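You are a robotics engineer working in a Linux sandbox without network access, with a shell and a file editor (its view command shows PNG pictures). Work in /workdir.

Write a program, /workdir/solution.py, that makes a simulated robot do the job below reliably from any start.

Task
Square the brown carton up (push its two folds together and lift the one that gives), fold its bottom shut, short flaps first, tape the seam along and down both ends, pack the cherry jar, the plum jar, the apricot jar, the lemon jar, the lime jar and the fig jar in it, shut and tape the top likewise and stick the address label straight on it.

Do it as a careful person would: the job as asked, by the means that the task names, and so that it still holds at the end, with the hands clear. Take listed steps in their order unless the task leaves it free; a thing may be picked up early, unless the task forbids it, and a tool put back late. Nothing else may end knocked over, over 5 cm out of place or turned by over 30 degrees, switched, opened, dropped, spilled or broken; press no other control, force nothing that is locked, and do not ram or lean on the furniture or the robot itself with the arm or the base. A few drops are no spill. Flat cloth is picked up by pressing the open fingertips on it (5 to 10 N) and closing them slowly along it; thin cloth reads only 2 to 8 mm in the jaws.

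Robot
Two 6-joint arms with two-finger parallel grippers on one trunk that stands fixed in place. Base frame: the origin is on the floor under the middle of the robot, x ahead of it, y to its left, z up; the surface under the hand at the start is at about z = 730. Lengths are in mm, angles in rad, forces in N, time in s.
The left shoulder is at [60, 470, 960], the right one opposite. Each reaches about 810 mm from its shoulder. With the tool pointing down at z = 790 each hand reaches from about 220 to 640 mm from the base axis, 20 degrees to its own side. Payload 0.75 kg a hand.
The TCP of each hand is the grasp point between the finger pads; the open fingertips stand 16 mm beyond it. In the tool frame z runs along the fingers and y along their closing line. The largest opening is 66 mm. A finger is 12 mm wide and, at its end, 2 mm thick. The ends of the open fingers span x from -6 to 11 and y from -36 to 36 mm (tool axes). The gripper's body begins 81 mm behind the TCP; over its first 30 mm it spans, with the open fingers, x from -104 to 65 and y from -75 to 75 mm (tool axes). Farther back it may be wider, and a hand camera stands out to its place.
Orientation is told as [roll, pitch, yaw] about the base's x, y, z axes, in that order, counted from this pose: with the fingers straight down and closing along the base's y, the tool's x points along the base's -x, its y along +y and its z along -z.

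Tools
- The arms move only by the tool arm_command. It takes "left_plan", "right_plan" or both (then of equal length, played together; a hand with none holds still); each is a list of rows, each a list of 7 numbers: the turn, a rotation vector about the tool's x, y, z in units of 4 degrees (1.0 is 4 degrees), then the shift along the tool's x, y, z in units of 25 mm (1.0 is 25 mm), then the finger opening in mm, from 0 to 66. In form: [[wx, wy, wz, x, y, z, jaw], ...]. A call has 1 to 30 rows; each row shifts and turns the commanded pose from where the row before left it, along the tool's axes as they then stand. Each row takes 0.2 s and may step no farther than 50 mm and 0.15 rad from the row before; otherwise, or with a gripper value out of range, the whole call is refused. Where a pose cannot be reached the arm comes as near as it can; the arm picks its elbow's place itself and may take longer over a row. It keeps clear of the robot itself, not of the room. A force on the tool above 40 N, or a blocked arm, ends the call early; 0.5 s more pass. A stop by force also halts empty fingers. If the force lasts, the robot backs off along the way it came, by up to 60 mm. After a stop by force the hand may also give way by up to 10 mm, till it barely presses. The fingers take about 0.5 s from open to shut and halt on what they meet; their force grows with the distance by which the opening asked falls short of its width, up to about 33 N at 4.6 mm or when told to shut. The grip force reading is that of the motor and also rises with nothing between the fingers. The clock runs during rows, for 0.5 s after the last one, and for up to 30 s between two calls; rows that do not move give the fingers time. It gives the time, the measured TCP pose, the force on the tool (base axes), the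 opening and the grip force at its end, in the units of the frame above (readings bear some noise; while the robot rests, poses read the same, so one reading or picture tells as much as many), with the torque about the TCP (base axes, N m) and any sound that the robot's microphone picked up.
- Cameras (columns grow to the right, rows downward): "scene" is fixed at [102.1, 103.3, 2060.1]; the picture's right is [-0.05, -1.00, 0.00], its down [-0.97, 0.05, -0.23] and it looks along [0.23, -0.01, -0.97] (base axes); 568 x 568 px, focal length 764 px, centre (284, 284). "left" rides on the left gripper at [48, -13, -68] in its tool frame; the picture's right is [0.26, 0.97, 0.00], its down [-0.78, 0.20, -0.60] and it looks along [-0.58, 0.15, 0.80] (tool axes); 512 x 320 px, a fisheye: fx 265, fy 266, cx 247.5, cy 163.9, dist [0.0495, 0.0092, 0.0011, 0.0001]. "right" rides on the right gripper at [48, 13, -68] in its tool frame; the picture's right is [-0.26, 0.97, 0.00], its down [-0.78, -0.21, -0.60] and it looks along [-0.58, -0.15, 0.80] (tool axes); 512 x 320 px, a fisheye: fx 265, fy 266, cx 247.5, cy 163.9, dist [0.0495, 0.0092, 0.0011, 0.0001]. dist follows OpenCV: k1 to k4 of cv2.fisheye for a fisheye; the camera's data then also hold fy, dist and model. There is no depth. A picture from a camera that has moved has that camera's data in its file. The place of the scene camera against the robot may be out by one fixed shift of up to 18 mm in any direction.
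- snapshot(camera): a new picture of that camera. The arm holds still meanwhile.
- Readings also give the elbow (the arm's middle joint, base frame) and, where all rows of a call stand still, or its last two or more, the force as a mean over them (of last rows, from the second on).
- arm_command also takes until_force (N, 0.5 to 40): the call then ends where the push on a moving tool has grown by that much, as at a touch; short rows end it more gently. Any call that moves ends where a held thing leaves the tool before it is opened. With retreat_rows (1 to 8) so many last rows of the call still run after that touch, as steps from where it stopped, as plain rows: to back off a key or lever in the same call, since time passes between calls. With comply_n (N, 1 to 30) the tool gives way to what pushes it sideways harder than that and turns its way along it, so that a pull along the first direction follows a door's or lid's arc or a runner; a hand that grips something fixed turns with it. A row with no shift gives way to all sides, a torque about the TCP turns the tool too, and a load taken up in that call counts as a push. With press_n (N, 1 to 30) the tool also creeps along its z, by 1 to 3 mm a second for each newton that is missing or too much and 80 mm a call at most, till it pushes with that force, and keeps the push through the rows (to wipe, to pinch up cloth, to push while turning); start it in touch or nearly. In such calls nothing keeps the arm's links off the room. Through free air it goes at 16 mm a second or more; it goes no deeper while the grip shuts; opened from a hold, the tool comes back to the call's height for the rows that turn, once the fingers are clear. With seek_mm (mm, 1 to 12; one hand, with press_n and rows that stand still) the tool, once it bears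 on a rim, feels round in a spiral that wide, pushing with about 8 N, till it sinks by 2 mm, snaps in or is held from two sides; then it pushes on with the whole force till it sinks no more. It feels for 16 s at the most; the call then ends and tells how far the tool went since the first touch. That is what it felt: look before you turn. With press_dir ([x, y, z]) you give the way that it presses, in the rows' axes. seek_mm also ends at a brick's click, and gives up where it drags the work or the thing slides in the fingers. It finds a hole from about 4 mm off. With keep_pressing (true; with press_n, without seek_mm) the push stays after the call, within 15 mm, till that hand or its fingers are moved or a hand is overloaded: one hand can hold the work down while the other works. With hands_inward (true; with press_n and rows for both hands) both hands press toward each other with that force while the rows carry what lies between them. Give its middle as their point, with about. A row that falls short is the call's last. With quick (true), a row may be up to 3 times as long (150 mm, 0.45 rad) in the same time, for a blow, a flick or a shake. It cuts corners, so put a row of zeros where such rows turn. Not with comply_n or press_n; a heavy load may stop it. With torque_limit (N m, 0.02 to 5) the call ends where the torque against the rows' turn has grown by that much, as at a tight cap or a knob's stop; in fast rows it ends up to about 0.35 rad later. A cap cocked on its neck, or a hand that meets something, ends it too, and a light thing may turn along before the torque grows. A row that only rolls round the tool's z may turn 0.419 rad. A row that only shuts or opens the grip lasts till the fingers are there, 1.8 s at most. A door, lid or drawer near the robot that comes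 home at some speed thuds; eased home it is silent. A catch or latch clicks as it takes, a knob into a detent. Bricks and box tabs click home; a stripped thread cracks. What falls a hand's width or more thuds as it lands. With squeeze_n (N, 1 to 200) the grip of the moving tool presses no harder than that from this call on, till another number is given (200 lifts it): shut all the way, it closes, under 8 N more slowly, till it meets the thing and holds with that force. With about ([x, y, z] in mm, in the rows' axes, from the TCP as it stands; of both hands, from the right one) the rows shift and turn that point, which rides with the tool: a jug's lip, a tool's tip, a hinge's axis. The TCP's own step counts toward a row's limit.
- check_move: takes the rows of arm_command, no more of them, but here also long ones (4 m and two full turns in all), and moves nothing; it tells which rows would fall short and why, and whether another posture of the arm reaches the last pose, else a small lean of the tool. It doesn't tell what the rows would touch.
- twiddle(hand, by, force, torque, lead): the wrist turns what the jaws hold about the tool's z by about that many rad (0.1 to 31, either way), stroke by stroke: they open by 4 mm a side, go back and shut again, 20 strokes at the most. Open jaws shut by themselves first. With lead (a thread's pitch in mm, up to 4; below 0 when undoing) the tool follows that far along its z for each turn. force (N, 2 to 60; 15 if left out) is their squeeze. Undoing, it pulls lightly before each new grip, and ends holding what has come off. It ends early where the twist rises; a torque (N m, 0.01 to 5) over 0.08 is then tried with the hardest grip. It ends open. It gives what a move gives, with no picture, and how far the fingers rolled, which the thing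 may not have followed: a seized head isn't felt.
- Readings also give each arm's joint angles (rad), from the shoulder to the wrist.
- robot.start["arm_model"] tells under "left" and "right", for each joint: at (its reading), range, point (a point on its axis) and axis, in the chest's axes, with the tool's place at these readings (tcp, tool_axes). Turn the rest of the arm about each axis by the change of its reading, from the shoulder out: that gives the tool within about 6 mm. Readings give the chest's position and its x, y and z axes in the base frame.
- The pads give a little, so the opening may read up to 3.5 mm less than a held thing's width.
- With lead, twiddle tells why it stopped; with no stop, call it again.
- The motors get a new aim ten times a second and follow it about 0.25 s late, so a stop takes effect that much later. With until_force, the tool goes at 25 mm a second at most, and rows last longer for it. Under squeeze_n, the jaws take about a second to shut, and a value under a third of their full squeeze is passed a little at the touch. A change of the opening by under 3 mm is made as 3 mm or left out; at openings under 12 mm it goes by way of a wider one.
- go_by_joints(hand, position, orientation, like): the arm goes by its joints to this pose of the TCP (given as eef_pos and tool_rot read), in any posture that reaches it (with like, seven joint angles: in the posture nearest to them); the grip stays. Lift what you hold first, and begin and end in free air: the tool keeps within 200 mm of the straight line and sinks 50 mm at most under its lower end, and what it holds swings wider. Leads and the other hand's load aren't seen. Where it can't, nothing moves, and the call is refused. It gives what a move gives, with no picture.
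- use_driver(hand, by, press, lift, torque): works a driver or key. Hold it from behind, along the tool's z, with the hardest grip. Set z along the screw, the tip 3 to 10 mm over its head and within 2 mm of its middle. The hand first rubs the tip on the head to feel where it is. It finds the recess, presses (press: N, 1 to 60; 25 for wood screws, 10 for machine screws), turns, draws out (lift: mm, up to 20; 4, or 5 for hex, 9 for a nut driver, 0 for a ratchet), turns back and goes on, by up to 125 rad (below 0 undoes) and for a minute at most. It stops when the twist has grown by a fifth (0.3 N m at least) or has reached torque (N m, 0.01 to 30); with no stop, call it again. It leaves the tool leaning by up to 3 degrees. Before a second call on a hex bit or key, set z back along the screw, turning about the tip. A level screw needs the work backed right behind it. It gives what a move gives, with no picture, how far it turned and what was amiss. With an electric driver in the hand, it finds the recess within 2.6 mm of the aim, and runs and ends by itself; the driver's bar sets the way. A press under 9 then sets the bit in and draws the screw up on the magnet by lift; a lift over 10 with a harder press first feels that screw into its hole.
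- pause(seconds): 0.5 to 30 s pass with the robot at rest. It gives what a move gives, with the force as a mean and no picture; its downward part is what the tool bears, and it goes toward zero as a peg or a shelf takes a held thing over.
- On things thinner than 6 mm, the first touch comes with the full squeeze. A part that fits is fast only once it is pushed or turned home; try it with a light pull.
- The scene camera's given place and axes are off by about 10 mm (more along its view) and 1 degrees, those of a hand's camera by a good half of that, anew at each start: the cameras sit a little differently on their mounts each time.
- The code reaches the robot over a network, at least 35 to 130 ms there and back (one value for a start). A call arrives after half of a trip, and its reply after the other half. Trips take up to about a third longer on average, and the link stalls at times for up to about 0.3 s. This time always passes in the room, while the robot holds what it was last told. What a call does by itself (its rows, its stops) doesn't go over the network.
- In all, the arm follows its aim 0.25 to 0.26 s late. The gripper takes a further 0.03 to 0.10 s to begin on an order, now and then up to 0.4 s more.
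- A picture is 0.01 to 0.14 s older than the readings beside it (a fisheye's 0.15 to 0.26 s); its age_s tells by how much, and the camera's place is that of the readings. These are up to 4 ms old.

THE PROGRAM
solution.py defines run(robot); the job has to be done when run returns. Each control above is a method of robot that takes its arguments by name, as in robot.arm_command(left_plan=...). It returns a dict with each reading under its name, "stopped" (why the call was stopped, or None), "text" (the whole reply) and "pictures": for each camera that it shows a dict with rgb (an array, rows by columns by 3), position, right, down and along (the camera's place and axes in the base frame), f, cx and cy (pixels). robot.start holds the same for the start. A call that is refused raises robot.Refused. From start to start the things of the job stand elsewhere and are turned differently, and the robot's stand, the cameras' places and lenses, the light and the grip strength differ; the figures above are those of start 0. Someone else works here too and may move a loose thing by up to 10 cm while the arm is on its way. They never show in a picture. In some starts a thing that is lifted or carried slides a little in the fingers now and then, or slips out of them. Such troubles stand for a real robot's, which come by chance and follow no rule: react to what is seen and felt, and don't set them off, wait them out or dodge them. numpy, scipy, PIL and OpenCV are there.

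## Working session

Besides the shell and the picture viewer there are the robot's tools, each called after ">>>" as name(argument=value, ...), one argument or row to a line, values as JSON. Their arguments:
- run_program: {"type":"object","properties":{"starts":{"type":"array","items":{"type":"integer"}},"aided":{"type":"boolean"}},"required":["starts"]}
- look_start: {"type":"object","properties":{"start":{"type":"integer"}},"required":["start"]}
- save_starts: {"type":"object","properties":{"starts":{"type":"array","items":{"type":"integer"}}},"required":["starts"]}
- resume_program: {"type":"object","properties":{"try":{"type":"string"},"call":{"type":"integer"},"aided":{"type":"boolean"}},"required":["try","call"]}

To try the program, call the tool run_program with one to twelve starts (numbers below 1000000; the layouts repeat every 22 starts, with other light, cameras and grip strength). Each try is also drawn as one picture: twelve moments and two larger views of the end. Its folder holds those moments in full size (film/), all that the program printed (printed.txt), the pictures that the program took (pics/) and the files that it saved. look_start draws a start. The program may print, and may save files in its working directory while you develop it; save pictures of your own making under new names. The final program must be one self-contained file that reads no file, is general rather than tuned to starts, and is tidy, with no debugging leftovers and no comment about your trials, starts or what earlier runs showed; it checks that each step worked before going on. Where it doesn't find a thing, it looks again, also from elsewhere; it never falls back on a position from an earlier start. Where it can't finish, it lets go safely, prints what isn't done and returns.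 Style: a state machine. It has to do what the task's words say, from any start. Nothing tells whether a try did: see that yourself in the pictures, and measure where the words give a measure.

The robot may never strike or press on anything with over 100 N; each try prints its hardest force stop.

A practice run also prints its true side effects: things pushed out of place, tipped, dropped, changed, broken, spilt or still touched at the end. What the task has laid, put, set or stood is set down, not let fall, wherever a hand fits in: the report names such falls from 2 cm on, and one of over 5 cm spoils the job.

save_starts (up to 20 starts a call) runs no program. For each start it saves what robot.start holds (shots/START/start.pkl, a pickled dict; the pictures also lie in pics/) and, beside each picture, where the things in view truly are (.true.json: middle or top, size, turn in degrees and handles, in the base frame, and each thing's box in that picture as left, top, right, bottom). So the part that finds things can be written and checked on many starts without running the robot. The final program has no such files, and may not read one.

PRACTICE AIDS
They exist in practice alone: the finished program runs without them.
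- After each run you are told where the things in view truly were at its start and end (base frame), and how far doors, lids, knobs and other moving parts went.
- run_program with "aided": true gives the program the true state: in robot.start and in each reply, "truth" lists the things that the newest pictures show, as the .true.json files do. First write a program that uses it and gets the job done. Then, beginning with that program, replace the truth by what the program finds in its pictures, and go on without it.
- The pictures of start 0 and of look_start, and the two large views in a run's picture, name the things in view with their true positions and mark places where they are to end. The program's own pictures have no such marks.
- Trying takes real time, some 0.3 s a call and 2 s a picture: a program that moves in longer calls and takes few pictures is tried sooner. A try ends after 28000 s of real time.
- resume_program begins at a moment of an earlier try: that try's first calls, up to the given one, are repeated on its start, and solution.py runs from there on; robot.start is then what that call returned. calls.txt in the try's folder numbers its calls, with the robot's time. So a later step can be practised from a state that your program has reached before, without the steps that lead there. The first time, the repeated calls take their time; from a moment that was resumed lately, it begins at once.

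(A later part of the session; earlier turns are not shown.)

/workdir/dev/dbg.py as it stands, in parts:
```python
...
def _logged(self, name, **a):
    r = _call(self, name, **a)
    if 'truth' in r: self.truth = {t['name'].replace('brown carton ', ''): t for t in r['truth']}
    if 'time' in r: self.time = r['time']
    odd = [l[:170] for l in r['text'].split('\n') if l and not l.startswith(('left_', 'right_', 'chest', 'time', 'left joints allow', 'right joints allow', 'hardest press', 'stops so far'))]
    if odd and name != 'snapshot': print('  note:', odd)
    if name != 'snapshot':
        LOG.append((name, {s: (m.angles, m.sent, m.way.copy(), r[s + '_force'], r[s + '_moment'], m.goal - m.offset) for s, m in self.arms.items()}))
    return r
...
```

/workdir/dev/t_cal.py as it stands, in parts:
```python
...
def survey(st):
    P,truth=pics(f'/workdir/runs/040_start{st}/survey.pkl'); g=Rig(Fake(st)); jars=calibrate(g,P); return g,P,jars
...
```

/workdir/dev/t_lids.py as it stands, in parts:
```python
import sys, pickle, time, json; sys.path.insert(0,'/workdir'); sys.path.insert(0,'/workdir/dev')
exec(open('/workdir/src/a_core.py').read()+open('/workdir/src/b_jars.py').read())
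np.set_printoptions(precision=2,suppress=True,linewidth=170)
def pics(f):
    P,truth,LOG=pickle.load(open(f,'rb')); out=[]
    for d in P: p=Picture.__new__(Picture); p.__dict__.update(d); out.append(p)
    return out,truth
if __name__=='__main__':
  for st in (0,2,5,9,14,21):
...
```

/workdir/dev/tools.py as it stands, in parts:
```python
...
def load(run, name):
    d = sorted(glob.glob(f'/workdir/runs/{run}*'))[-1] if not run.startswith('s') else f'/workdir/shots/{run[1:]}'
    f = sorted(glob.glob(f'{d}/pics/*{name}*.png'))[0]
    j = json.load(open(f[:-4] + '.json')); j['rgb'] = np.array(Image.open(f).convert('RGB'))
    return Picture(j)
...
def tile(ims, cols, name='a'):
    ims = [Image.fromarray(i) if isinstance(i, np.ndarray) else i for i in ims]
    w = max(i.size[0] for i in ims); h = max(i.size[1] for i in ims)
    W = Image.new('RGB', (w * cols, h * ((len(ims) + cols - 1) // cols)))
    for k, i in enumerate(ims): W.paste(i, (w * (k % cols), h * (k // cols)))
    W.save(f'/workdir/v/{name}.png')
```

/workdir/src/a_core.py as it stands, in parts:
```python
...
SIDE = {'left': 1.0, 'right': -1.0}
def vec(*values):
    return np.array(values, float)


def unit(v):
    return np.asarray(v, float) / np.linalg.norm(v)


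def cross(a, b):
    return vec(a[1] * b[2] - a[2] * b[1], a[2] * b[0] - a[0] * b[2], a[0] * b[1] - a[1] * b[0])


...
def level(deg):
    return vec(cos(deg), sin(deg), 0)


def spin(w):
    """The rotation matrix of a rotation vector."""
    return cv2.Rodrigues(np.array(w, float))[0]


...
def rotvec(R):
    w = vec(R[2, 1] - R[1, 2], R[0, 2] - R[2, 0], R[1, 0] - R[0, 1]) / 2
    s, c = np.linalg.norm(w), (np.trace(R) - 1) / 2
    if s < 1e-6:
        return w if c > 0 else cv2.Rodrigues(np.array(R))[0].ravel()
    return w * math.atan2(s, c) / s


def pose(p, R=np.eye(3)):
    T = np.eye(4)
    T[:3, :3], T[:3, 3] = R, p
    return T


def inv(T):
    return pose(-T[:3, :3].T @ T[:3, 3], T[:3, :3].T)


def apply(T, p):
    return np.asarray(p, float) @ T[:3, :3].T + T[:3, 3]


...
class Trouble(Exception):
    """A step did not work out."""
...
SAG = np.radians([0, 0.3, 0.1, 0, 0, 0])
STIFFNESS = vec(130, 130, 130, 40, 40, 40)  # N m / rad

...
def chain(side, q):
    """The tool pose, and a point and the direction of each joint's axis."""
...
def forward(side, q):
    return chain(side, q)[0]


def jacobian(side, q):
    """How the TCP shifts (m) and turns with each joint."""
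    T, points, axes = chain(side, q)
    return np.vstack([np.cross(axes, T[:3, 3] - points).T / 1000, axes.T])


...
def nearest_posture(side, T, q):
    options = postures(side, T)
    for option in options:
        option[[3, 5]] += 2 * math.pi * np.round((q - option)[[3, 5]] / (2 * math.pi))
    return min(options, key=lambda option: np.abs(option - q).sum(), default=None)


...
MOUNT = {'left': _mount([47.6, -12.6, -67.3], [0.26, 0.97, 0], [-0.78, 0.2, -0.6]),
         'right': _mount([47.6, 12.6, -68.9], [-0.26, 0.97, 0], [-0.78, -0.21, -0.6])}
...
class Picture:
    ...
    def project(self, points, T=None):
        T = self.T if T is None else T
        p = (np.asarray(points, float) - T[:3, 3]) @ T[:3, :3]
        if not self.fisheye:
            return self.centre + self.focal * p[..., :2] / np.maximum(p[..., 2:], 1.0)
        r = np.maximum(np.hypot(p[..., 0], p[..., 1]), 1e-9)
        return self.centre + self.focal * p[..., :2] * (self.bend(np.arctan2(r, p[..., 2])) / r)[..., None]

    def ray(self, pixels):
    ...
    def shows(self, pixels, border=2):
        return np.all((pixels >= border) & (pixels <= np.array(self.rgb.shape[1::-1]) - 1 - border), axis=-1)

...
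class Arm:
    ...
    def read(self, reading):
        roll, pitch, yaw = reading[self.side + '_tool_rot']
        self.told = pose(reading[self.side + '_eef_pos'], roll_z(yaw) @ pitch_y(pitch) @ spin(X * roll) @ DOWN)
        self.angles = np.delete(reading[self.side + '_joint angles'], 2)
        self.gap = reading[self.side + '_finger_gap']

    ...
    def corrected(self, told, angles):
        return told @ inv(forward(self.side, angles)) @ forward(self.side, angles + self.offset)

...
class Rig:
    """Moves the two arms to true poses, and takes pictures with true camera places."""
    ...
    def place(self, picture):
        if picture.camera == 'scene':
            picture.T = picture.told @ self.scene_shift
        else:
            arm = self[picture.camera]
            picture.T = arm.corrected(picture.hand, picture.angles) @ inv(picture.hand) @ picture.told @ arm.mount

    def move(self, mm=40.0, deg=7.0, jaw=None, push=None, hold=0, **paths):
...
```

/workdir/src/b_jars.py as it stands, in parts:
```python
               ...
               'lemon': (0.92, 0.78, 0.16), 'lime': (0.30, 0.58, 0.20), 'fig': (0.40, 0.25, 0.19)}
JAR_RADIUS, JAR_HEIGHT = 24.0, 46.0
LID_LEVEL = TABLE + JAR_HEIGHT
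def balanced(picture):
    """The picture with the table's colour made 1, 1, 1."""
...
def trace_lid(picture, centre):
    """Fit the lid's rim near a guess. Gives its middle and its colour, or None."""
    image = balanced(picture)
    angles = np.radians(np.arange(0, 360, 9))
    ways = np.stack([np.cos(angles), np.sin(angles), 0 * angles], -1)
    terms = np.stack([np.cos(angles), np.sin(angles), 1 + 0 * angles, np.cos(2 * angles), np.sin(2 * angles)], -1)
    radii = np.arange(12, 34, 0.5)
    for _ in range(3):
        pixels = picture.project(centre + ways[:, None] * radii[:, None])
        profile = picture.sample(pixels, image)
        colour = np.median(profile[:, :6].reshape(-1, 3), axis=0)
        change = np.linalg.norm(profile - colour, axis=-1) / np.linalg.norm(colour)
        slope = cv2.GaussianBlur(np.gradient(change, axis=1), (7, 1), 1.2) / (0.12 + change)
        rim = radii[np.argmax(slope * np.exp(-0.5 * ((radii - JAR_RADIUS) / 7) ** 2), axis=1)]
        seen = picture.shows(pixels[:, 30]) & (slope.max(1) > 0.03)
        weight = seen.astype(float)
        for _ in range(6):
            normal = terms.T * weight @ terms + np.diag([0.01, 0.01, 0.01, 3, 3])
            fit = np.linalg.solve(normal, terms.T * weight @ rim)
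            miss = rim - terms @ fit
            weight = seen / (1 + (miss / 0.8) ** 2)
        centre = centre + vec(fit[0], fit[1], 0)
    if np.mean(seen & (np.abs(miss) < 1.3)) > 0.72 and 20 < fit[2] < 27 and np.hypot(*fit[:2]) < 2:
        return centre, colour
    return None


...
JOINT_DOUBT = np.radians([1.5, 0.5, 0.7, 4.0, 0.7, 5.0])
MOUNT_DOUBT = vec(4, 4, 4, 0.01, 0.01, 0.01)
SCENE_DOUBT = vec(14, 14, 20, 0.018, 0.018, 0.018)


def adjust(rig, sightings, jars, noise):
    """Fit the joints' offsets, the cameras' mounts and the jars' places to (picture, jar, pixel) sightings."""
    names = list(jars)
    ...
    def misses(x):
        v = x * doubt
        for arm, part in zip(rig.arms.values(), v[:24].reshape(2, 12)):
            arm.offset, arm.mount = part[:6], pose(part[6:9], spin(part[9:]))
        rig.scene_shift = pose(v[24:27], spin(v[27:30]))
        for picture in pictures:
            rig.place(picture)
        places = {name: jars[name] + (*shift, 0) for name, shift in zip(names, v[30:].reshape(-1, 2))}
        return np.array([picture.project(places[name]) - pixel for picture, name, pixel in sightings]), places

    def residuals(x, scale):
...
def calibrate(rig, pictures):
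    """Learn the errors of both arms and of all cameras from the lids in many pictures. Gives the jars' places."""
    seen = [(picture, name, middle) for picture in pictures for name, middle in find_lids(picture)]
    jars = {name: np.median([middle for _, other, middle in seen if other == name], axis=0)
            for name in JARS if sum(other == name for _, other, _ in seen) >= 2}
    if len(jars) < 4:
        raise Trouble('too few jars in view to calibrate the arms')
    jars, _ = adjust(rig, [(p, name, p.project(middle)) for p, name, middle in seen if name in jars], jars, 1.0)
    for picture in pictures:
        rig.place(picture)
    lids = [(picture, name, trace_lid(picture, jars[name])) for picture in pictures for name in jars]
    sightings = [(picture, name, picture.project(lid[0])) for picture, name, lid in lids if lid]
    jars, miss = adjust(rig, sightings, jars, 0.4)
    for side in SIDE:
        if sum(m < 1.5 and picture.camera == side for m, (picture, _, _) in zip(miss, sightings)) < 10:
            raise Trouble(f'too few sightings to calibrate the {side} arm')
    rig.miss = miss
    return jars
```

```bash
cd /workdir; cat > dev/stiff.py <<'E'
import sys, pickle; sys.path.insert(0,'/workdir/src')
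from a_core import *
np.set_printoptions(precision=2,suppress=True,linewidth=170)
for s,p,q,sent,way,F,M in pickle.load(open('/workdir/runs/041_start2/press.pkl','rb')):
    print(s[0],np.degrees(nearest_posture(s,sent,q)-q),jacobian(s,q).T@np.r_[F,M],way,M)
for st in (2,21):
  P,truth,LOG=pickle.load(open(f'/workdir/runs/041_start{st}/survey.pkl','rb'))
  for s in SIDE:
    D=[];W=[];last=None
    for name,d in LOG[2:]:
        q,sent,way,F,M,goal=d[s]
        if last is not None and np.abs(q-last).max()<1e-2: continue
        last=q; D.append(np.degrees(nearest_posture(s,sent,q)-q)); W.append(way)
    D,W=np.array(D[1:]),np.array(W[1:]); f=[np.polyfit(W[:,j],D[:,j],1) for j in range(6)]
    print(st,s,np.array(f).T.ravel(),'res',np.array([np.std(D[:,j]-np.polyval(f[j],W[:,j])) for j in range(6)]))
E
python3 dev/stiff.py; python3 -c "
import sys; sys.path.insert(0,'dev'); import pickle
from tools import *
ims=[]
for st in (2,21):
  P=pickle.load(open(f'runs/041_start{st}/survey.pkl','rb'))[0]
  for a in (1,6):
    m=np.max([p['rgb'].max(2) for p in P[a:a+5]],0); ims.append(cv2.resize(np.dstack([m]*3),None,fx=1.5,fy=1.5))
tile(ims,2)"
```

```text
l [ 0.22  1.89 -0.27  0.36 -1.17 -0.3 ] [ 0.04 -8.7   0.44  0.    2.68  0.03] [ 1.   1.   0.6  1.  -1.  -1. ] [0.37, 0.28, 0.0]
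l [ 0.09  2.73  0.26  0.39 -1.11  0.79] [-0.4  -9.47 -3.71 -0.98  3.15  0.02] [ 1.  1. -1. -1.  1.  1.] [-0.04, 0.09, -0.03]
l [ 0.09  3.43  0.4   1.3  -1.3   0.44] [ -0.39 -12.03  -4.87  -1.31   4.24  -0.  ] [ 1.  1. -1. -1.  1.  1.] [0.0, -0.21, 0.04]
l [ 0.09  4.59  0.26  1.39 -1.3   0.66] [  0.62 -14.4   -5.07  -1.37   4.64  -0.01] [ 1.  1. -1. -1.  1.  1.] [0.01, 0.06, -0.02]
l [-0.01  4.43  0.65  1.31 -1.61  0.75] [ -0.43 -13.81  -5.43  -1.49   4.9   -0.05] [-1.  1. -1. -1. -1. -1.] [0.0, -0.39, -0.01]
l [ 0.46  2.73  1.39  1.58 -1.23  0.8 ] [  0.61 -11.98  -7.86  -2.48   3.32  -0.08] [ 1.   -0.78  1.    1.    1.    1.  ] [-0.03, -0.11, -0.17]
l [-0.53  2.42  1.51  0.61 -1.96  0.98] [  1.54 -12.36  -7.39  -2.17   3.59   0.03] [-1. -1.  1. -1. -1.  1.] [-0.02, -0.36, 0.11]
l [ 0.69  4.57 -0.03  2.15 -1.55 -0.43] [ -0.92 -14.54  -4.87  -1.33   5.39  -0.09] [ 1.    1.   -1.    1.   -0.64 -1.  ] [0.06, -0.27, -0.01]
l [-0.18  2.5   1.48  1.68 -1.68  0.37] [  1.2  -12.74  -7.89  -2.27   3.59   0.08] [-1.   -0.89  1.   -1.   -0.9   1.  ] [-0.07, -0.31, 0.11]
l [ 0.05  1.34  0.95  0.59 -0.96  0.55] [ 1.01 -7.07 -4.51 -1.43  1.95 -0.05] [-1. -1.  1.  1. -1. -1.] [0.04, -0.3, 0.03]
r [-0.18 -0.46  0.2   0.6  -0.56 -1.06] [ 0.73 -5.44 -0.41  0.15  1.58  0.03] [ 1.  1. -1.  1. -1. -1.] [-0.01, 0.09, 0.06]
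r [-0.18  0.16  0.18 -0.14 -0.72 -0.33] [-0.02 -7.78 -1.63  0.35  1.62  0.  ] [ 1.  1. -1.  1. -1. -1.] [-0.02, 0.1, 0.11]
r [-0.18  0.85  0.28 -0.75 -0.62 -0.01] [ 0.97 -9.68 -4.    0.88  1.7  -0.  ] [ 1.  1. -1.  1. -1. -1.] [0.08, 0.09, 0.11]
r [-0.29  0.77  0.58 -0.42 -0.24 -0.38] [ 0.62 -9.67 -4.01  0.95  1.32  0.03] [-1.  1. -1. -1.  1.  1.] [0.02, -0.06, -0.12]
r [ 0.08 -1.14  1.25 -0.09 -0.73 -0.63] [-0.9  -7.15 -5.11  1.05  0.21  0.01] [ 1. -1.  1.  1. -1. -1.] [0.08, 0.12, 0.12]
r [-0.09  0.85  0.38 -1.04 -0.06  0.26] [ 0.94 -9.71 -3.92  0.89  1.41  0.  ] [ 0.61  1.   -1.   -1.    0.85  1.  ] [0.05, -0.11, -0.13]
r [-0.35 -1.16  1.04 -0.67 -0.37  0.11] [-0.65 -7.28 -5.19  1.08  0.18 -0.02] [-1. -1.  1.  1.  1. -1.] [0.03, -0.02, 0.01]
r [-0.06  0.85  0.11 -1.77 -0.61  1.27] [  0.29 -10.37  -4.55   1.     1.52  -0.01] [ 1.    1.   -1.   -1.   -0.07  1.  ] [0.15, 0.03, 0.06]
r [-0.06 -2.14  0.85 -0.58 -0.13  0.25] [-0.79 -3.51 -4.09  0.85 -0.63 -0.02] [ 1.  -1.   1.  -1.   0.9  1. ] [0.12, -0.03, 0.0]
2 left [ 0.29  0.74  0.38  0.38  0.25  0.29  0.01 -1.17 -0.36  0.06 -0.03 -0.05] res [0.12 0.5  0.42 0.29 0.26 0.38]
2 right [ 0.16  0.82  0.73  0.21  0.37  0.47 -0.04 -0.97 -0.56 -0.01  0.26 -0.15] res [0.14 0.1  0.19 0.2  0.1  0.25]
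21 left [ 0.06  0.73  0.45  0.54  0.42  0.34  0.14 -1.3  -0.21  0.12  0.04 -0.04] res [0.3  0.78 0.23 0.19 0.2  0.26]
21 right [ 0.27  0.83  0.58  0.56  0.37  0.13 -0.09 -1.13 -0.12 -0.04  0.01 -0.06] res [0.09 0.33 0.29 0.29 0.15 0.23]
```

View /workdir/v/a.png

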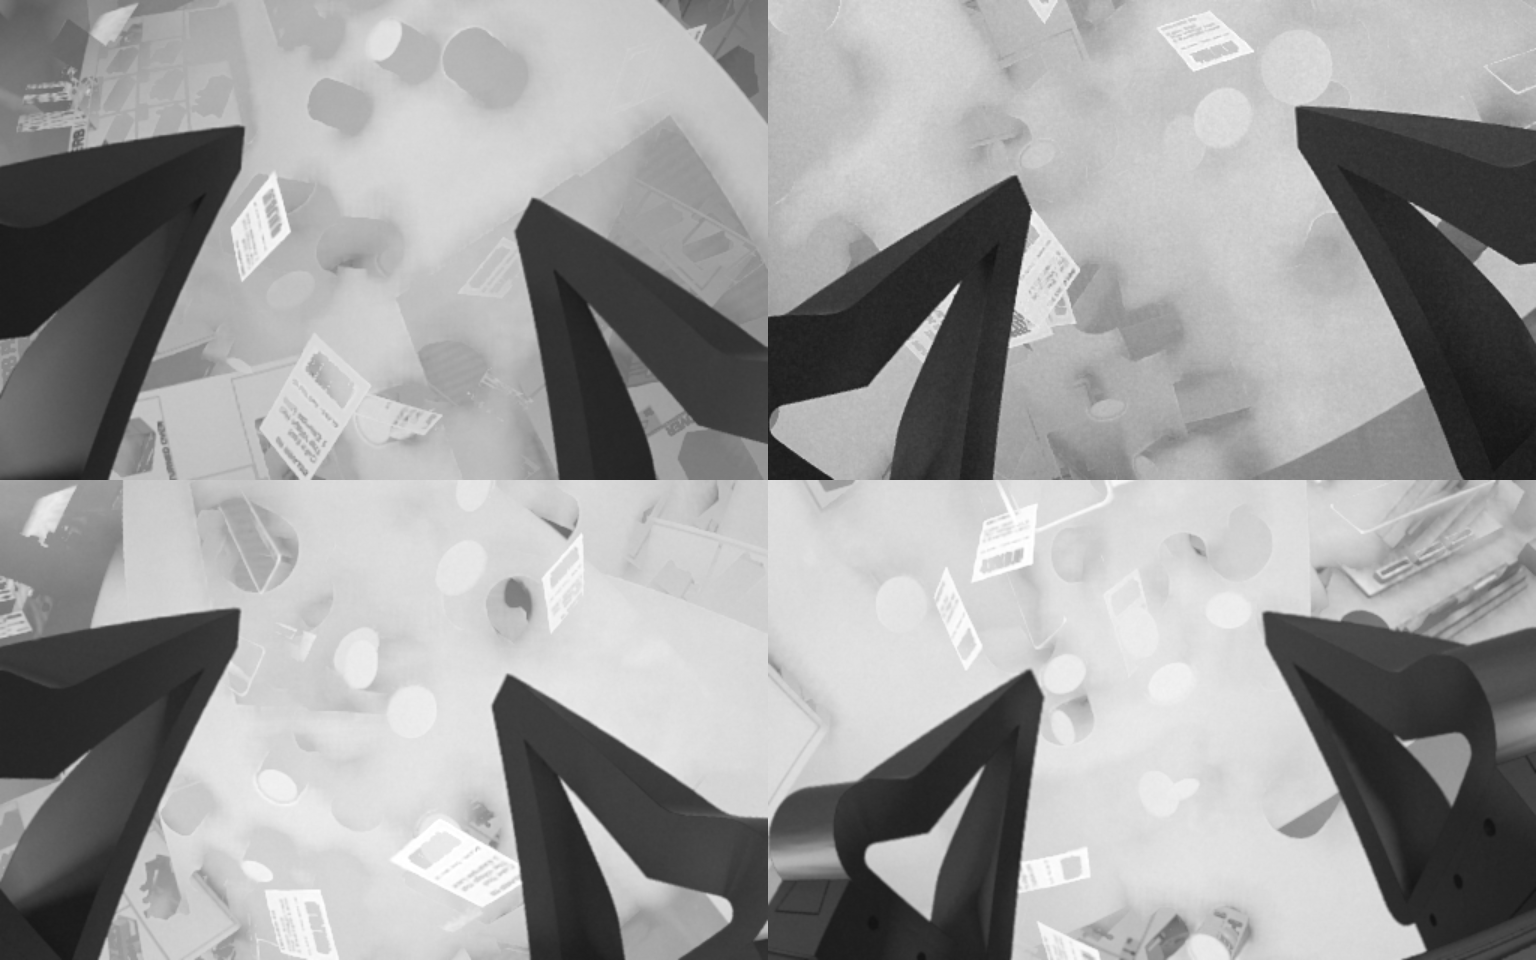

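```bash
cd /workdir; python3 - <<'E'
s=open('src/b_jars.py').read()
s=s.replace("""MOUNT_DOUBT = vec(4, 4, 4, 0.01, 0.01, 0.01)
SCENE_DOUBT = vec(14, 14, 20, 0.018, 0.018, 0.018)


def adjust(rig, sightings, jars, noise):
""","""MOUNT_DOUBT = vec(5, 5, 12, 0.008, 0.008, 0.008)
SCENE_DOUBT = vec(14, 14, 24, 0.016, 0.016, 0.016)
FINGER_CORNERS = np.array([[-6.0, -33.0, 16.0], [-6.0, 33.0, 16.0]])


def finger_corners(pictures):
    \"\"\"The pixels of the open fingers' far corners. The fingers are what stays dark in all of a hand's pictures.\"\"\"
    light = np.max([balanced(picture).max(2) for picture in pictures], axis=0)
    light = cv2.resize(cv2.GaussianBlur(light, (0, 0), 0.7), None, fx=4, fy=4, interpolation=cv2.INTER_LINEAR)
    dark = cv2.morphologyEx((light < 0.6 * np.median(light[:600, 700:1300])).astype(np.uint8), cv2.MORPH_OPEN, np.ones((3, 3)))
    _, parts = cv2.connectedComponents(dark)
    corners = []
    for root, outward in ((parts[720:, 40:360], vec(0.6, -0.8)), (parts[720:, 1680:2000], vec(-0.6, -0.8))):
        if not root.any():
            raise Trouble('the fingers do not show in the hand camera')
        pixels = (np.argwhere(parts == np.bincount(root[root > 0]).argmax())[:, ::-1] + 0.5) / 4 - 0.5
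        reach = pixels @ outward
        corners.append(pixels[reach > reach.max() - 1.5].mean(0))
    return np.array(corners)


def adjust(rig, sightings, corners, jars, noise):
""")
s=s.replace("""        return np.array([picture.project(places[name]) - pixel for picture, name, pixel in sightings]), places
""","""        miss = [picture.project(places[name]) - pixel for picture, name, pixel in sightings]
        for picture, pixels in corners:
            miss += list((picture.project(FINGER_CORNERS, MOUNT[picture.camera] @ rig[picture.camera].mount) - pixels) / 2)
        return np.array(miss), places
""")
s=s.replace("""    jars, _ = adjust(rig, [(p, name, p.project(middle)) for p, name, middle in seen if name in jars], jars, 1.0)
""","""    by_hand = [[picture for picture in pictures if picture.camera == side] for side in SIDE]
    corners = [(views[0], finger_corners(views)) for views in by_hand]
    jars, _ = adjust(rig, [(p, name, p.project(middle)) for p, name, middle in seen if name in jars], corners, jars, 1.0)
""")
s=s.replace("adjust(rig, sightings, jars, 0.4)","adjust(rig, sightings, corners, jars, 0.3)")
open('src/b_jars.py','w').write(s)
s=open('src/a_core.py').read()
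s=s.replace("STIFFNESS = vec(130, 130, 130, 40, 40, 40)","STIFFNESS = vec(200, 185, 400, 65, 250, 30)")
s=s.replace("""            arm = self[picture.camera]
            picture.T = arm.corrected(picture.hand, picture.angles) @ inv(picture.hand) @ picture.told @ arm.mount
""","""            arm = self[picture.camera]
            picture.T = forward(arm.side, picture.angles + arm.offset) @ MOUNT[arm.side] @ arm.mount
""")
open('src/a_core.py','w').write(s)
E
cat > dev/t_cal.py <<'E'
exec(open('/workdir/dev/t_lids.py').read().split("if __name__")[0])
import glob
class Fake:
    def __init__(s,st): s.start=pickle.load(open(f'/workdir/shots/{st%22}/start.pkl','rb'))
def survey(f):
    P,truth=pics(f); g=Rig(Fake(int(f.split('start')[1].split('/')[0]))); jars=calibrate(g,P); return g,P,jars
def true_things(st): return {t['name'].replace('brown carton ',''):t for c in ('left','right','scene') for t in json.load(open(f'/workdir/shots/{st%22}/pics/000_{c}.true.json'))['things']}
if __name__=='__main__':
  for f in sorted(sum([glob.glob(f'/workdir/runs/{a}_start*/survey.pkl') for a in sys.argv[1:]],[])):
    st=int(f.split('start')[1].split('/')[0]); tr=true_things(st)
    t0=time.time(); g,P,jars=survey(f)
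    print(st,'%.1fs'%(time.time()-t0),len(g.miss),np.percentile(g.miss,[50,90,100]),g.miss[-4:],'err',[np.round(jars[k][:2]-tr[k+' jar']['centre'][:2],1).tolist() for k in jars])
    for s in SIDE: print('   ',s,np.degrees(g[s].offset),g[s].mount[:3,3],np.degrees(rotvec(g[s].mount[:3,:3])))
    for s in SIDE:
        D=[inv(forward(s,p.angles)@MOUNT[s])@p.told for p in P if p.camera==s]; print('    told',s,np.mean([d[:3,3] for d in D],0),np.std([d[:3,3] for d in D],0),np.degrees(np.std([rotvec(d[:3,:3]) for d in D],0)))
E
python3 dev/t_cal.py 041
```

```text
2 4.0s 53 [ 0.25  0.92 19.15] [19.15 15.53 16.63 18.32] err [[0.8, -0.9], [1.9, -0.6], [-2.2, -0.6], [1.1, 0.2], [-0.8, 0.0], [0.5, 1.1]]
    left [-1.86 -0.68  1.16  4.67 -0.38 -0.51] [-6.02  0.96  8.74] [-0.41  0.31  0.29]
    right [ 1.21  0.18 -0.27 -2.78 -0.43  0.06] [-3.5   6.42  7.77] [ 0.16 -0.    0.03]
    told left [ 0.05  0.33 -0.83] [0.46 0.58 0.33] [0.05 0.08 0.04]
    told right [ 0.31 -0.49 -0.59] [0.79 0.46 0.19] [0.06 0.06 0.05]
21 3.4s 51 [ 0.29  0.79 16.18] [16.18 13.99 13.67 14.78] err [[-4.0, 6.6], [-1.3, 3.0], [-1.7, 5.2], [-0.3, 5.1], [-2.4, 5.4], [-0.9, 5.5]]
    left [ 0.52  0.07  0.2  -3.02  1.37 -0.44] [-0.76  4.75  0.56] [ 0.23 -0.14 -0.09]
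    right [-1.03 -0.36 -0.19  4.34  0.02  1.85] [ -3.28   6.64 -13.92] [0.23 0.27 0.25]
    told left [-0.17  0.64 -0.35] [0.28 0.16 0.25] [0.09 0.15 0.08]
    told right [-0.24 -0.61  6.68] [0.61 0.59 0.28] [0.1  0.09 0.08]
```

```bash
cd /workdir; cat > dev/t_fing.py <<'E'
exec(open('/workdir/dev/t_cal.py').read().split("if __name__=='__main__':\n  for f")[0])
rays=[]
for f in sorted(sum([glob.glob(f'/workdir/runs/{a}_start*/survey.pkl') for a in sys.argv[1:]],[])):
    st=int(f.split('start')[1].split('/')[0]); tr=true_things(st); g,P,jars=survey(f)
    J={k:vec(*tr[k+' jar']['centre'][:2],776) for k in jars}
    for s in SIDE:
        V=[p for p in P if p.camera==s]; S=[(p,k,trace_lid(p,jars[k])) for p in V for k in jars]; S=[(p,k,p.project(l[0])) for p,k,l in S if l]
        d=np.r_[JOINT_DOUBT,MOUNT_DOUBT]
        def res(x):
            v=x*d; M=MOUNT[s]@pose(v[6:9],spin(v[9:]))
            return np.r_[np.ravel([p.project(J[k],forward(s,p.angles+v[:6])@M)-uv for p,k,uv in S])/0.4,x]
        r=least_squares(res,np.zeros(12),loss='soft_l1',f_scale=2); v=r.x*d; p=V[0]; p.T=MOUNT[s]@pose(v[6:9],spin(v[9:])); c=finger_corners(V); D=p.ray(c); o=p.T[:3,3]
        print(st,s,np.degrees(v[:6]),v[6:9],np.degrees(v[9:]),'rms',r.fun[:-12].std()*.4,c.ravel(),[o+D[i]*((33*(2*i-1)-o[1])/D[i,1]) for i in (0,1)])
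        rays+=[(o,D[0],-1),(o,D[1],1)]
r=least_squares(lambda x:np.ravel([np.cross(x*[1,k,1]-o,D) for o,D,k in rays]),[-6,33,16]); print(r.x,np.linalg.norm(r.fun.reshape(-1,3),axis=1))
E
python3 dev/t_fing.py 041
```

```text
2 left [-1.79 -0.7   1.2   4.6  -0.41 -0.6 ] [-6.32 -0.43  7.32] [-0.61  0.39  0.34] rms 0.6591104665673099 [160.97  84.8  354.58 133.07] [array([ 13.8, -33. ,   4.5]), array([ 7.  , 33.  , 18.15])]
2 right [ 1.19  0.06 -0.17 -2.74 -0.56  0.36] [-3.4   6.33  6.22] [0.24 0.12 0.12] rms 0.3732585015451169 [164.99 117.88 352.79  71.73] [array([  7.08, -33.  ,  18.2 ]), array([10.37, 33.  ,  9.71])]
21 left [ 0.72  0.09 -0.11 -3.04  1.25 -0.48] [-1.28  0.66  2.5 ] [-0.36 -0.02 -0.  ] rms 0.9614523239249204 [158.13  86.44 337.86 130.73] [array([ 11.4 , -33.  ,  11.46]), array([ 6.85, 33.  , 20.  ])]
21 right [-1.48 -0.33 -0.02  4.37  0.06  1.85] [ -3.19   7.49 -15.1 ] [0.27 0.31 0.28] rms 0.5775008527553198 [174.52 127.67 331.09  88.48] [array([  8.03, -33.  ,  13.02]), array([10.25, 33.  ,  8.51])]
[ 3.69 37.6  26.25] [0.86 0.51 0.78 1.   1.3  1.08 1.62 1.17]
```

```bash
cd /workdir; python3 - <<'E'
s=open('src/b_jars.py').read()
s=s.replace("FINGER_CORNERS = np.array([[-6.0, -33.0, 16.0], [-6.0, 33.0, 16.0]])","FINGER_CORNERS = {'left': np.array([[8, -35, 16], [8, 32.5, 16]]), 'right': np.array([[8, -32.5, 16], [8, 35, 16]])}")
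s=s.replace("""            miss += list((picture.project(FINGER_CORNERS, MOUNT[picture.camera] @ rig[picture.camera].mount) - pixels) / 2)""","""            side = picture.camera
            miss += list((picture.project(FINGER_CORNERS[side], MOUNT[side] @ rig[side].mount) - pixels) / 5)""")
open('src/b_jars.py','w').write(s)
E
python3 dev/t_cal.py 041 | grep -v told; python3 - <<'E'
import sys; sys.argv=['']
exec(open('/workdir/dev/t_cal.py').read().split("if __name__=='__main__':\n  for f")[0])
g,P,jars=survey('/workdir/runs/041_start21/survey.pkl'); tr=true_things(21); ims=[]
for p in P:
    o=[]
    for k in jars:
        l=trace_lid(p,jars[k])
        if l:
            o.append(np.round(p.project(jars[k])-p.project(l[0]),1).tolist()); c=p.project(l[0]); 
            M=np.array([[4,0,100-4*c[0]],[0,4,100-4*c[1]]]); im=cv2.warpAffine(p.rgb,M,(200,200),flags=cv2.INTER_CUBIC)
            for a in range(0,360,20): cv2.circle(im,tuple(np.round((p.project(l[0]+24*level(a))-c)*4+100).astype(int)),1,(0,255,255),-1)
            ims.append(im)
    print(p.camera,o)
from tools import tile; tile(ims[6:46],8)
E
```

```text
2 3.8s 52 [0.23 0.6  2.16] [0.11 0.33 0.24 0.52] err [[1.0, -1.0], [1.8, -0.9], [-1.9, -0.6], [1.2, -0.1], [-0.6, -0.2], [0.6, 0.7]]
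    left [-1.85 -0.68  1.14  4.64 -0.4  -0.74] [-5.56  0.3   8.16] [-0.5   0.34  0.08]
    right [ 1.19  0.16 -0.25 -2.78 -0.45  0.02] [-3.67  6.03  7.42] [0.11 0.01 0.09]
21 3.5s 50 [0.27 0.62 0.83] [0.16 0.41 0.36 0.14] err [[-3.7, 6.7], [-1.1, 2.9], [-1.4, 5.0], [-0.2, 4.9], [-2.0, 5.1], [-0.7, 5.3]]
    left [ 0.51  0.08  0.16 -3.    1.36 -0.56] [-1.3   3.06  0.54] [-0.05  0.02 -0.1 ]
    right [-1.06 -0.35 -0.2   4.32  0.02  1.84] [ -2.62   6.07 -14.04] [0.13 0.18 0.25]
scene [[-0.0, 0.1], [-0.3, 0.2], [0.0, 0.1], [0.2, -0.2], [0.2, -0.1], [-0.1, -0.1]]
left [[0.0, 0.4], [0.1, 0.1], [0.3, 0.1], [-0.1, -0.7], [0.3, 0.1], [0.3, -0.9]]
left [[-0.7, -0.2], [0.0, 0.1], [0.4, 0.4]]
left [[0.1, -0.3], [0.2, -0.2], [-0.0, -0.4], [0.2, 0.1]]
left [[-0.4, 0.2], [-0.3, 0.3], [-0.1, 0.3]]
left [[0.6, 0.2], [0.0, 0.0], [-0.2, -0.0], [-0.1, -0.1], [-0.6, 0.1]]
right [[0.1, 0.1], [-0.2, 0.2], [-0.2, -0.1], [-0.2, -0.1]]
right [[0.5, -0.6], [-0.3, 0.1], [0.1, -0.2]]
right [[-0.3, -0.1], [0.2, 0.2], [-0.2, 0.4], [0.2, 0.2]]
right [[-0.4, -0.1], [0.0, -0.0], [0.4, -0.2]]
right [[-0.3, 0.1], [0.6, -0.2], [0.0, -0.2], [0.2, -0.2], [0.2, 0.2], [0.1, 0.0]]
```

View /workdir/v/a.png

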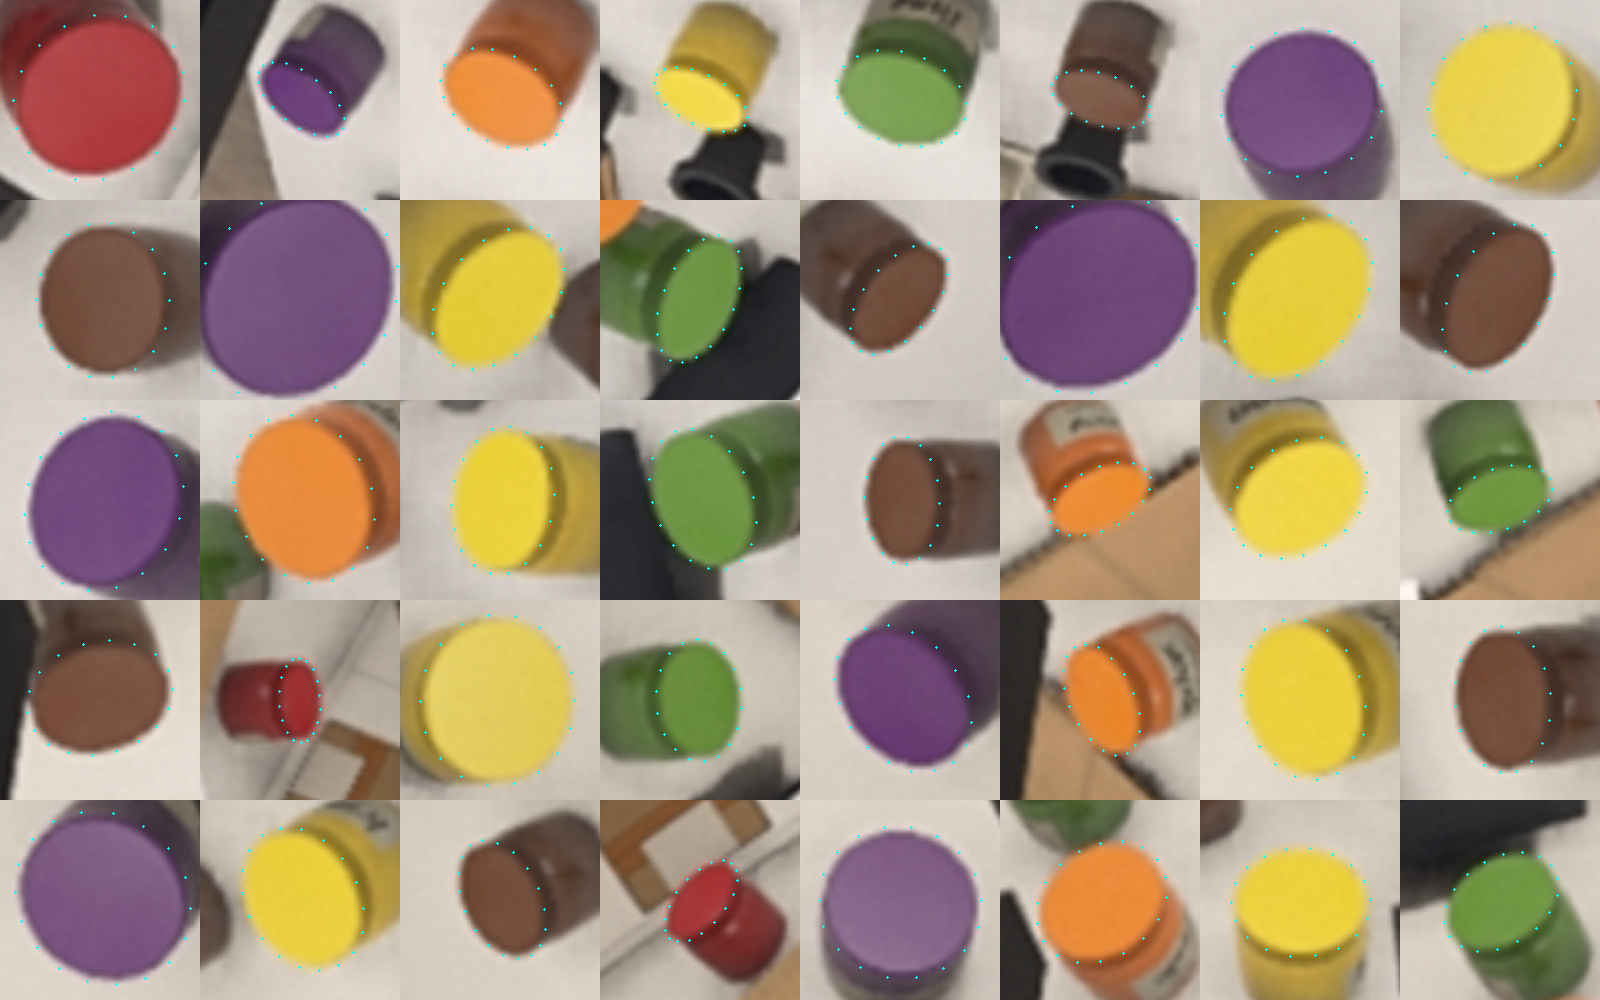

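```bash
cd /workdir; python3 - <<'E'
s=open('src/b_jars.py').read()
old=s[s.index("        slope = cv2.GaussianBlur(np.gradient(change"):s.index("        weight = seen.astype(float)")]
new="""        slope = cv2.GaussianBlur(np.gradient(change, axis=1), (7, 1), 1.0)
        onset = radii[np.argmax(slope / (0.12 + change) * np.exp(-0.5 * ((radii - LID_RADIUS) / 7) ** 2), axis=1), None]
        slope = np.where(np.abs(radii - onset - 1) <= 3, slope, 0)
        peak = np.maximum(slope - 0.6 * slope.max(1, keepdims=True), 1e-9)
        rim = peak @ radii / peak.sum(1)
        seen = picture.shows(pixels[:, 24]) & (slope.max(1) > 0.006)
"""
s=s.replace(old,new).replace("JAR_RADIUS, JAR_HEIGHT = 24.0, 46.0","JAR_RADIUS, LID_RADIUS, JAR_HEIGHT = 24.0, 23.0, 46.0").replace("20 < fit[2] < 27","19.5 < fit[2] < 26.5")
open('src/b_jars.py','w').write(s)
E
python3 dev/t_cal.py 041 | grep -v told; python3 dev/t_fing.py 041; python3 dev/t_lids.py
```

```text
2 3.8s 54 [0.21 0.65 2.1 ] [0.04 0.46 0.18 0.5 ] err [[0.9, -1.1], [2.0, -1.0], [-2.0, -0.6], [1.3, -0.2], [-0.5, -0.1], [1.0, 0.5]]
    left [-1.85 -0.63  1.11  4.64 -0.41 -0.64] [-5.77  0.28  8.34] [-0.49  0.35  0.12]
    right [ 1.19  0.2  -0.28 -2.79 -0.44 -0.  ] [-3.72  6.04  7.24] [0.11 0.01 0.09]
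21 3.4s 51 [0.27 0.57 0.81] [0.21 0.47 0.34 0.09] err [[-3.7, 6.8], [-1.0, 3.0], [-1.4, 5.1], [-0.1, 4.9], [-1.9, 5.3], [-0.5, 5.3]]
    left [ 0.51  0.13  0.14 -3.01  1.35 -0.53] [-1.24  3.29  0.43] [-0.01 -0.01 -0.08]
    right [-1.07 -0.33 -0.21  4.34  0.01  1.82] [ -2.57   5.96 -14.18] [0.11 0.16 0.24]
2 left [-1.79 -0.65  1.16  4.61 -0.41 -0.57] [-6.35 -0.23  7.27] [-0.58  0.4   0.34] rms 0.636474909888241 [160.97  84.8  354.58 133.07] [array([ 13.7 , -33.  ,   4.36]), array([ 6.9, 33. , 18. ])]
2 right [ 1.19  0.1  -0.19 -2.74 -0.57  0.33] [-3.67  6.48  6.02] [0.26 0.15 0.14] rms 0.3615420851501821 [164.99 117.88 352.79  71.73] [array([  7.34, -33.  ,  17.56]), array([10.22, 33.  , 10.05])]
21 left [ 0.71  0.14 -0.14 -3.04  1.25 -0.48] [-1.47  0.47  2.49] [-0.4   0.01  0.02] rms 0.9725886677449775 [158.13  86.44 337.86 130.73] [array([ 11.72, -33.  ,  10.97]), array([ 6.78, 33.  , 20.32])]
21 right [-1.48 -0.31 -0.02  4.4   0.04  1.84] [ -3.3    7.4  -15.22] [0.27 0.32 0.29] rms 0.5886468410807839 [174.52 127.67 331.09  88.48] [array([  8.23, -33.  ,  12.89]), array([10.33, 33.  ,  8.63])]
[ 3.71 37.62 26.23] [0.73 0.61 0.57 0.87 1.33 1.25 1.55 1.09]
0: s le14 li16 ap17 fi19 | l le27 ap51 li40 pl61 fi60 ch46 | l pl12 ap31 li29 ch19 fi24 | l li17 le25 ap30 ch10 fi36 fi26 | l pl22 ap19 fi17 ch4 | l li33 ch16 ap30 fi14 le51 | r li44 ap31 ch44 pl36 fi26 | r fi6 li17 ap13 le33 | r li13 ch4 ap18 | r li39 ch21 fi36 pl22 ap45 | r fi56 ch38 | 1.9s
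2: s li34 le35 ap30 pl34 ch30 fi40 | l ap39 | l le28 li21 ch21 pl30 fi31 | l ch25 | l le9 pl6 fi24 ch4 | l li26 ap19 le31 fi34 ch26 fi70 | r le13 pl18 li14 ch21 ap31 fi10 | r ap18 li9 | r ch19 ap36 li29 le20 ap90 | r ch26 le31 li42 ap48 fi39 | r li23 ap29 fi20 | 2.0s
5: s ap13 le15 li14 ch14 | l li16 le15 ap31 fi47 | l le22 ap23 li20 pl24 fi25 ch25 | l ap21 li27 le34 ch38 | l ap19 fi21 li24 le35 pl11 | l li8 ap7 le9 pl6 ch9 ch55 | r li6 ap6 fi5 ch2 | r li5 | r pl8 li8 ap6 | r ap5 li2 le6 ch9 fi7 | r li9 le9 ch9 | 2.2s
9: s ap13 le11 li17 pl14 | l li11 ap39 pl27 le60 | l le17 ap5 ch12 fi19 | l le14 ap35 ch17 | l ch8 fi16 le10 | l ap9 pl11 ch10 le20 fi21 | r le23 ap30 pl26 li59 fi35 | r ap13 pl6 li32 le17 | r ap22 ch18 le23 | r ap33 le33 pl50 ch15 fi16 | r li52 | 1.9s
14: s pl45 li51 le46 ap50 fi47 | l ap41 fi31 ch37 li27 | l le40 ap25 pl35 fi18 | l le27 ap36 li40 fi53 pl50 | l le18 ap24 pl35 | l li4 le28 ap14 pl26 fi10 | r le19 ap25 li40 ch38 | r fi17 ap7 li12 pl12 | r fi8 ap11 ch18 li12 | r le29 li27 pl43 ap29 fi37 ch26 | r li30 ap30 pl40 fi40 ch26 | 2.2s
21: s ap25 li26 pl25 le29 ch23 fi30 | l li27 ap26 ch10 pl47 le54 fi58 | l le24 pl32 fi19 | l pl13 li36 le17 fi25 fi72 | l pl11 le5 fi2 | l pl15 ap9 li14 le18 fi21 | r fi27 | r le10 li17 fi7 ch55 | r fi23 le6 ap29 | r le15 pl14 li1 fi21 ap9 fi258 | r le46 ap27 li37 pl33 fi59 ch34 | 1.9s
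```

```bash
cd /workdir; cat > dev/t_mod.py <<'E'
exec(open('/workdir/dev/t_cal.py').read().split("if __name__=='__main__':\n  for f")[0])
def gt(s,q):
    T,pts,ax=chain(s,q); ms=[((pts[0]+pts[2])/2,0.8,1),((pts[2]+pts[3])/2,0.75,2),(apply(T,[-8,0,-120]),0.9,5)]
    return np.array([sum(m*np.dot(cross(p-pts[j],-9.81*Z),ax[j])/1000 for p,m,k in ms if k>=j) for j in range(6)])
for f in sorted(sum([glob.glob(f'/workdir/runs/{a}_start*/survey.pkl') for a in sys.argv[1:]],[])):
    st=int(f.split('start')[1].split('/')[0]); tr=true_things(st); g,P,jars=survey(f); names=list(jars)
    J=np.array([vec(*tr[k+' jar']['centre'][:2],776) for k in jars]); V=P[1:]
    S=[[(i,p.project(l[0])) for i,k in enumerate(names) for l in [trace_lid(p,jars[k])] if l] for p in V]; G=[gt(p.camera,p.angles) for p in V]; f0=V[0].focal.copy(); c0=V[0].centre.copy()
    for use in ('','f','c','sag','z','link'):
      for free in (0.3,50):
        d=np.r_[np.tile(np.r_[JOINT_DOUBT,MOUNT_DOUBT,0.03*(use=='f'),[5*(use=='c')]*2,np.radians([.2,.3,2,1,2])*(use=='sag'),[3*(use=='link')]*3],2),[free]*12,5*(use=='z')]
        def res(x):
            v=x*d; o=[]; JJ=J+np.c_[v[46:58].reshape(6,2),np.full(6,v[58])]
            for p,s,t in zip(V,S,G):
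                a=v[:23] if p.camera=='left' else v[23:46]; p.focal=f0*(1+a[12]); p.centre=c0+a[13:15]; q=p.angles+a[:6]+np.r_[0,a[15:20]]*t
                T,pts,ax=chain(p.camera,q); T[:3,3]+=a[20]*unit(pts[2]-pts[1])+a[21]*unit(pts[3]-pts[2])+a[22]*Z
                o+=list((p.project(JJ[[i for i,_ in s]],T@MOUNT[p.camera]@pose(a[6:9],spin(a[9:12])))-[uv for _,uv in s]).ravel()/0.3)
            return np.r_[o,x]
        r=least_squares(res,np.zeros(59),loss='soft_l1',f_scale=2,max_nfev=20); v=r.x*d
        ex={'':[],'f':v[[12,35]]*100,'c':v[[13,14,36,37]],'sag':np.degrees(np.r_[v[15:20],v[38:43]]),'z':v[58:],'link':np.r_[v[20:23],v[43:46]]}[use]
        print(st,use,free,'cost %.0f'%r.cost,'shift',v[46:58].reshape(6,2).mean(0),v[46:58].reshape(6,2).std(0),ex)
E
timeout 550 python3 dev/t_mod.py 041
```

```text
2  0.3 cost 78 shift [ 0.1  -0.08] [0.85 0.37] []
2  50 cost 76 shift [ 0.52 -0.71] [1.31 0.68] []
2 f 0.3 cost 76 shift [ 0.08 -0.07] [0.89 0.38] [1.13 0.41]
2 f 50 cost 44 shift [ 0.31 -0.38] [1.41 0.66] [1.58 0.48]
2 c 0.3 cost 75 shift [ 0.11 -0.11] [0.85 0.34] [-1.13 -2.29 -2.31 -1.57]
2 c 50 cost 45 shift [ 0.57 -0.6 ] [1.3  0.55] [-1.38 -3.1  -2.23 -0.21]
2 sag 0.3 cost 31 shift [ 0.01 -0.07] [0.23 0.24] [ 0.06  0.38 -0.54  0.38 -1.45 -0.01  0.14  0.41 -0.17 -1.17]
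2 sag 50 cost 21 shift [ 0.25 -0.8 ] [0.62 0.72] [ 0.05  0.32 -0.63  0.04 -1.41 -0.03 -0.06  0.72  0.1  -0.14]
2 z 0.3 cost 77 shift [ 0.08 -0.07] [0.79 0.35] [-1.12]
2 z 50 cost 48 shift [ 0.5  -0.42] [1.36 0.62] [0.48]
2 link 0.3 cost 59 shift [-0.17 -0.07] [0.69 0.38] [-1.4  -0.25  4.48 -0.28 -0.96 -1.27]
2 link 50 cost 35 shift [-0.97  1.5 ] [1.58 0.91] [-1.31 -1.6   2.58 -0.21  0.21 -0.99]
21  0.3 cost 142 shift [-0.1   0.88] [0.38 0.44] []
21  50 cost 32 shift [-1.66  5.17] [1.22 1.03] []
21 f 0.3 cost 140 shift [-0.11  0.88] [0.43 0.41] [ 0.6  -0.92]
21 f 50 cost 25 shift [-1.59  5.06] [1.28 1.06] [ 1.2  -1.22]
21 c 0.3 cost 137 shift [-0.11  0.82] [0.38 0.41] [ 0.18 -4.21 -4.14 -0.33]
21 c 50 cost 30 shift [-1.7   5.08] [1.23 1.03] [-1.18 -0.3  -2.67 -0.85]
21 sag 0.3 cost 61 shift [-0.1   0.12] [0.21 0.23] [-0.1   0.01  0.41  0.95  1.67 -0.01  0.06  0.83 -0.54  0.74]
21 sag 50 cost 25 shift [-3.9   5.12] [1.27 1.18] [ 0.04  0.27  0.05 -0.53 -0.86 -0.01  0.03  0.62 -0.32  0.51]
21 z 0.3 cost 139 shift [-0.09  0.83] [0.39 0.42] [2.22]
21 z 50 cost 32 shift [-1.63  5.16] [1.22 1.03] [0.25]
21 link 0.3 cost 59 shift [-0.13  0.03] [0.19 0.3 ] [ 0.97  2.54 -0.45 -2.46 -1.93 -2.36]
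21 link 50 cost 23 shift [-3.94  4.77] [1.14 0.86] [-1.   -0.95 -1.06 -2.32 -0.76 -0.59]
```

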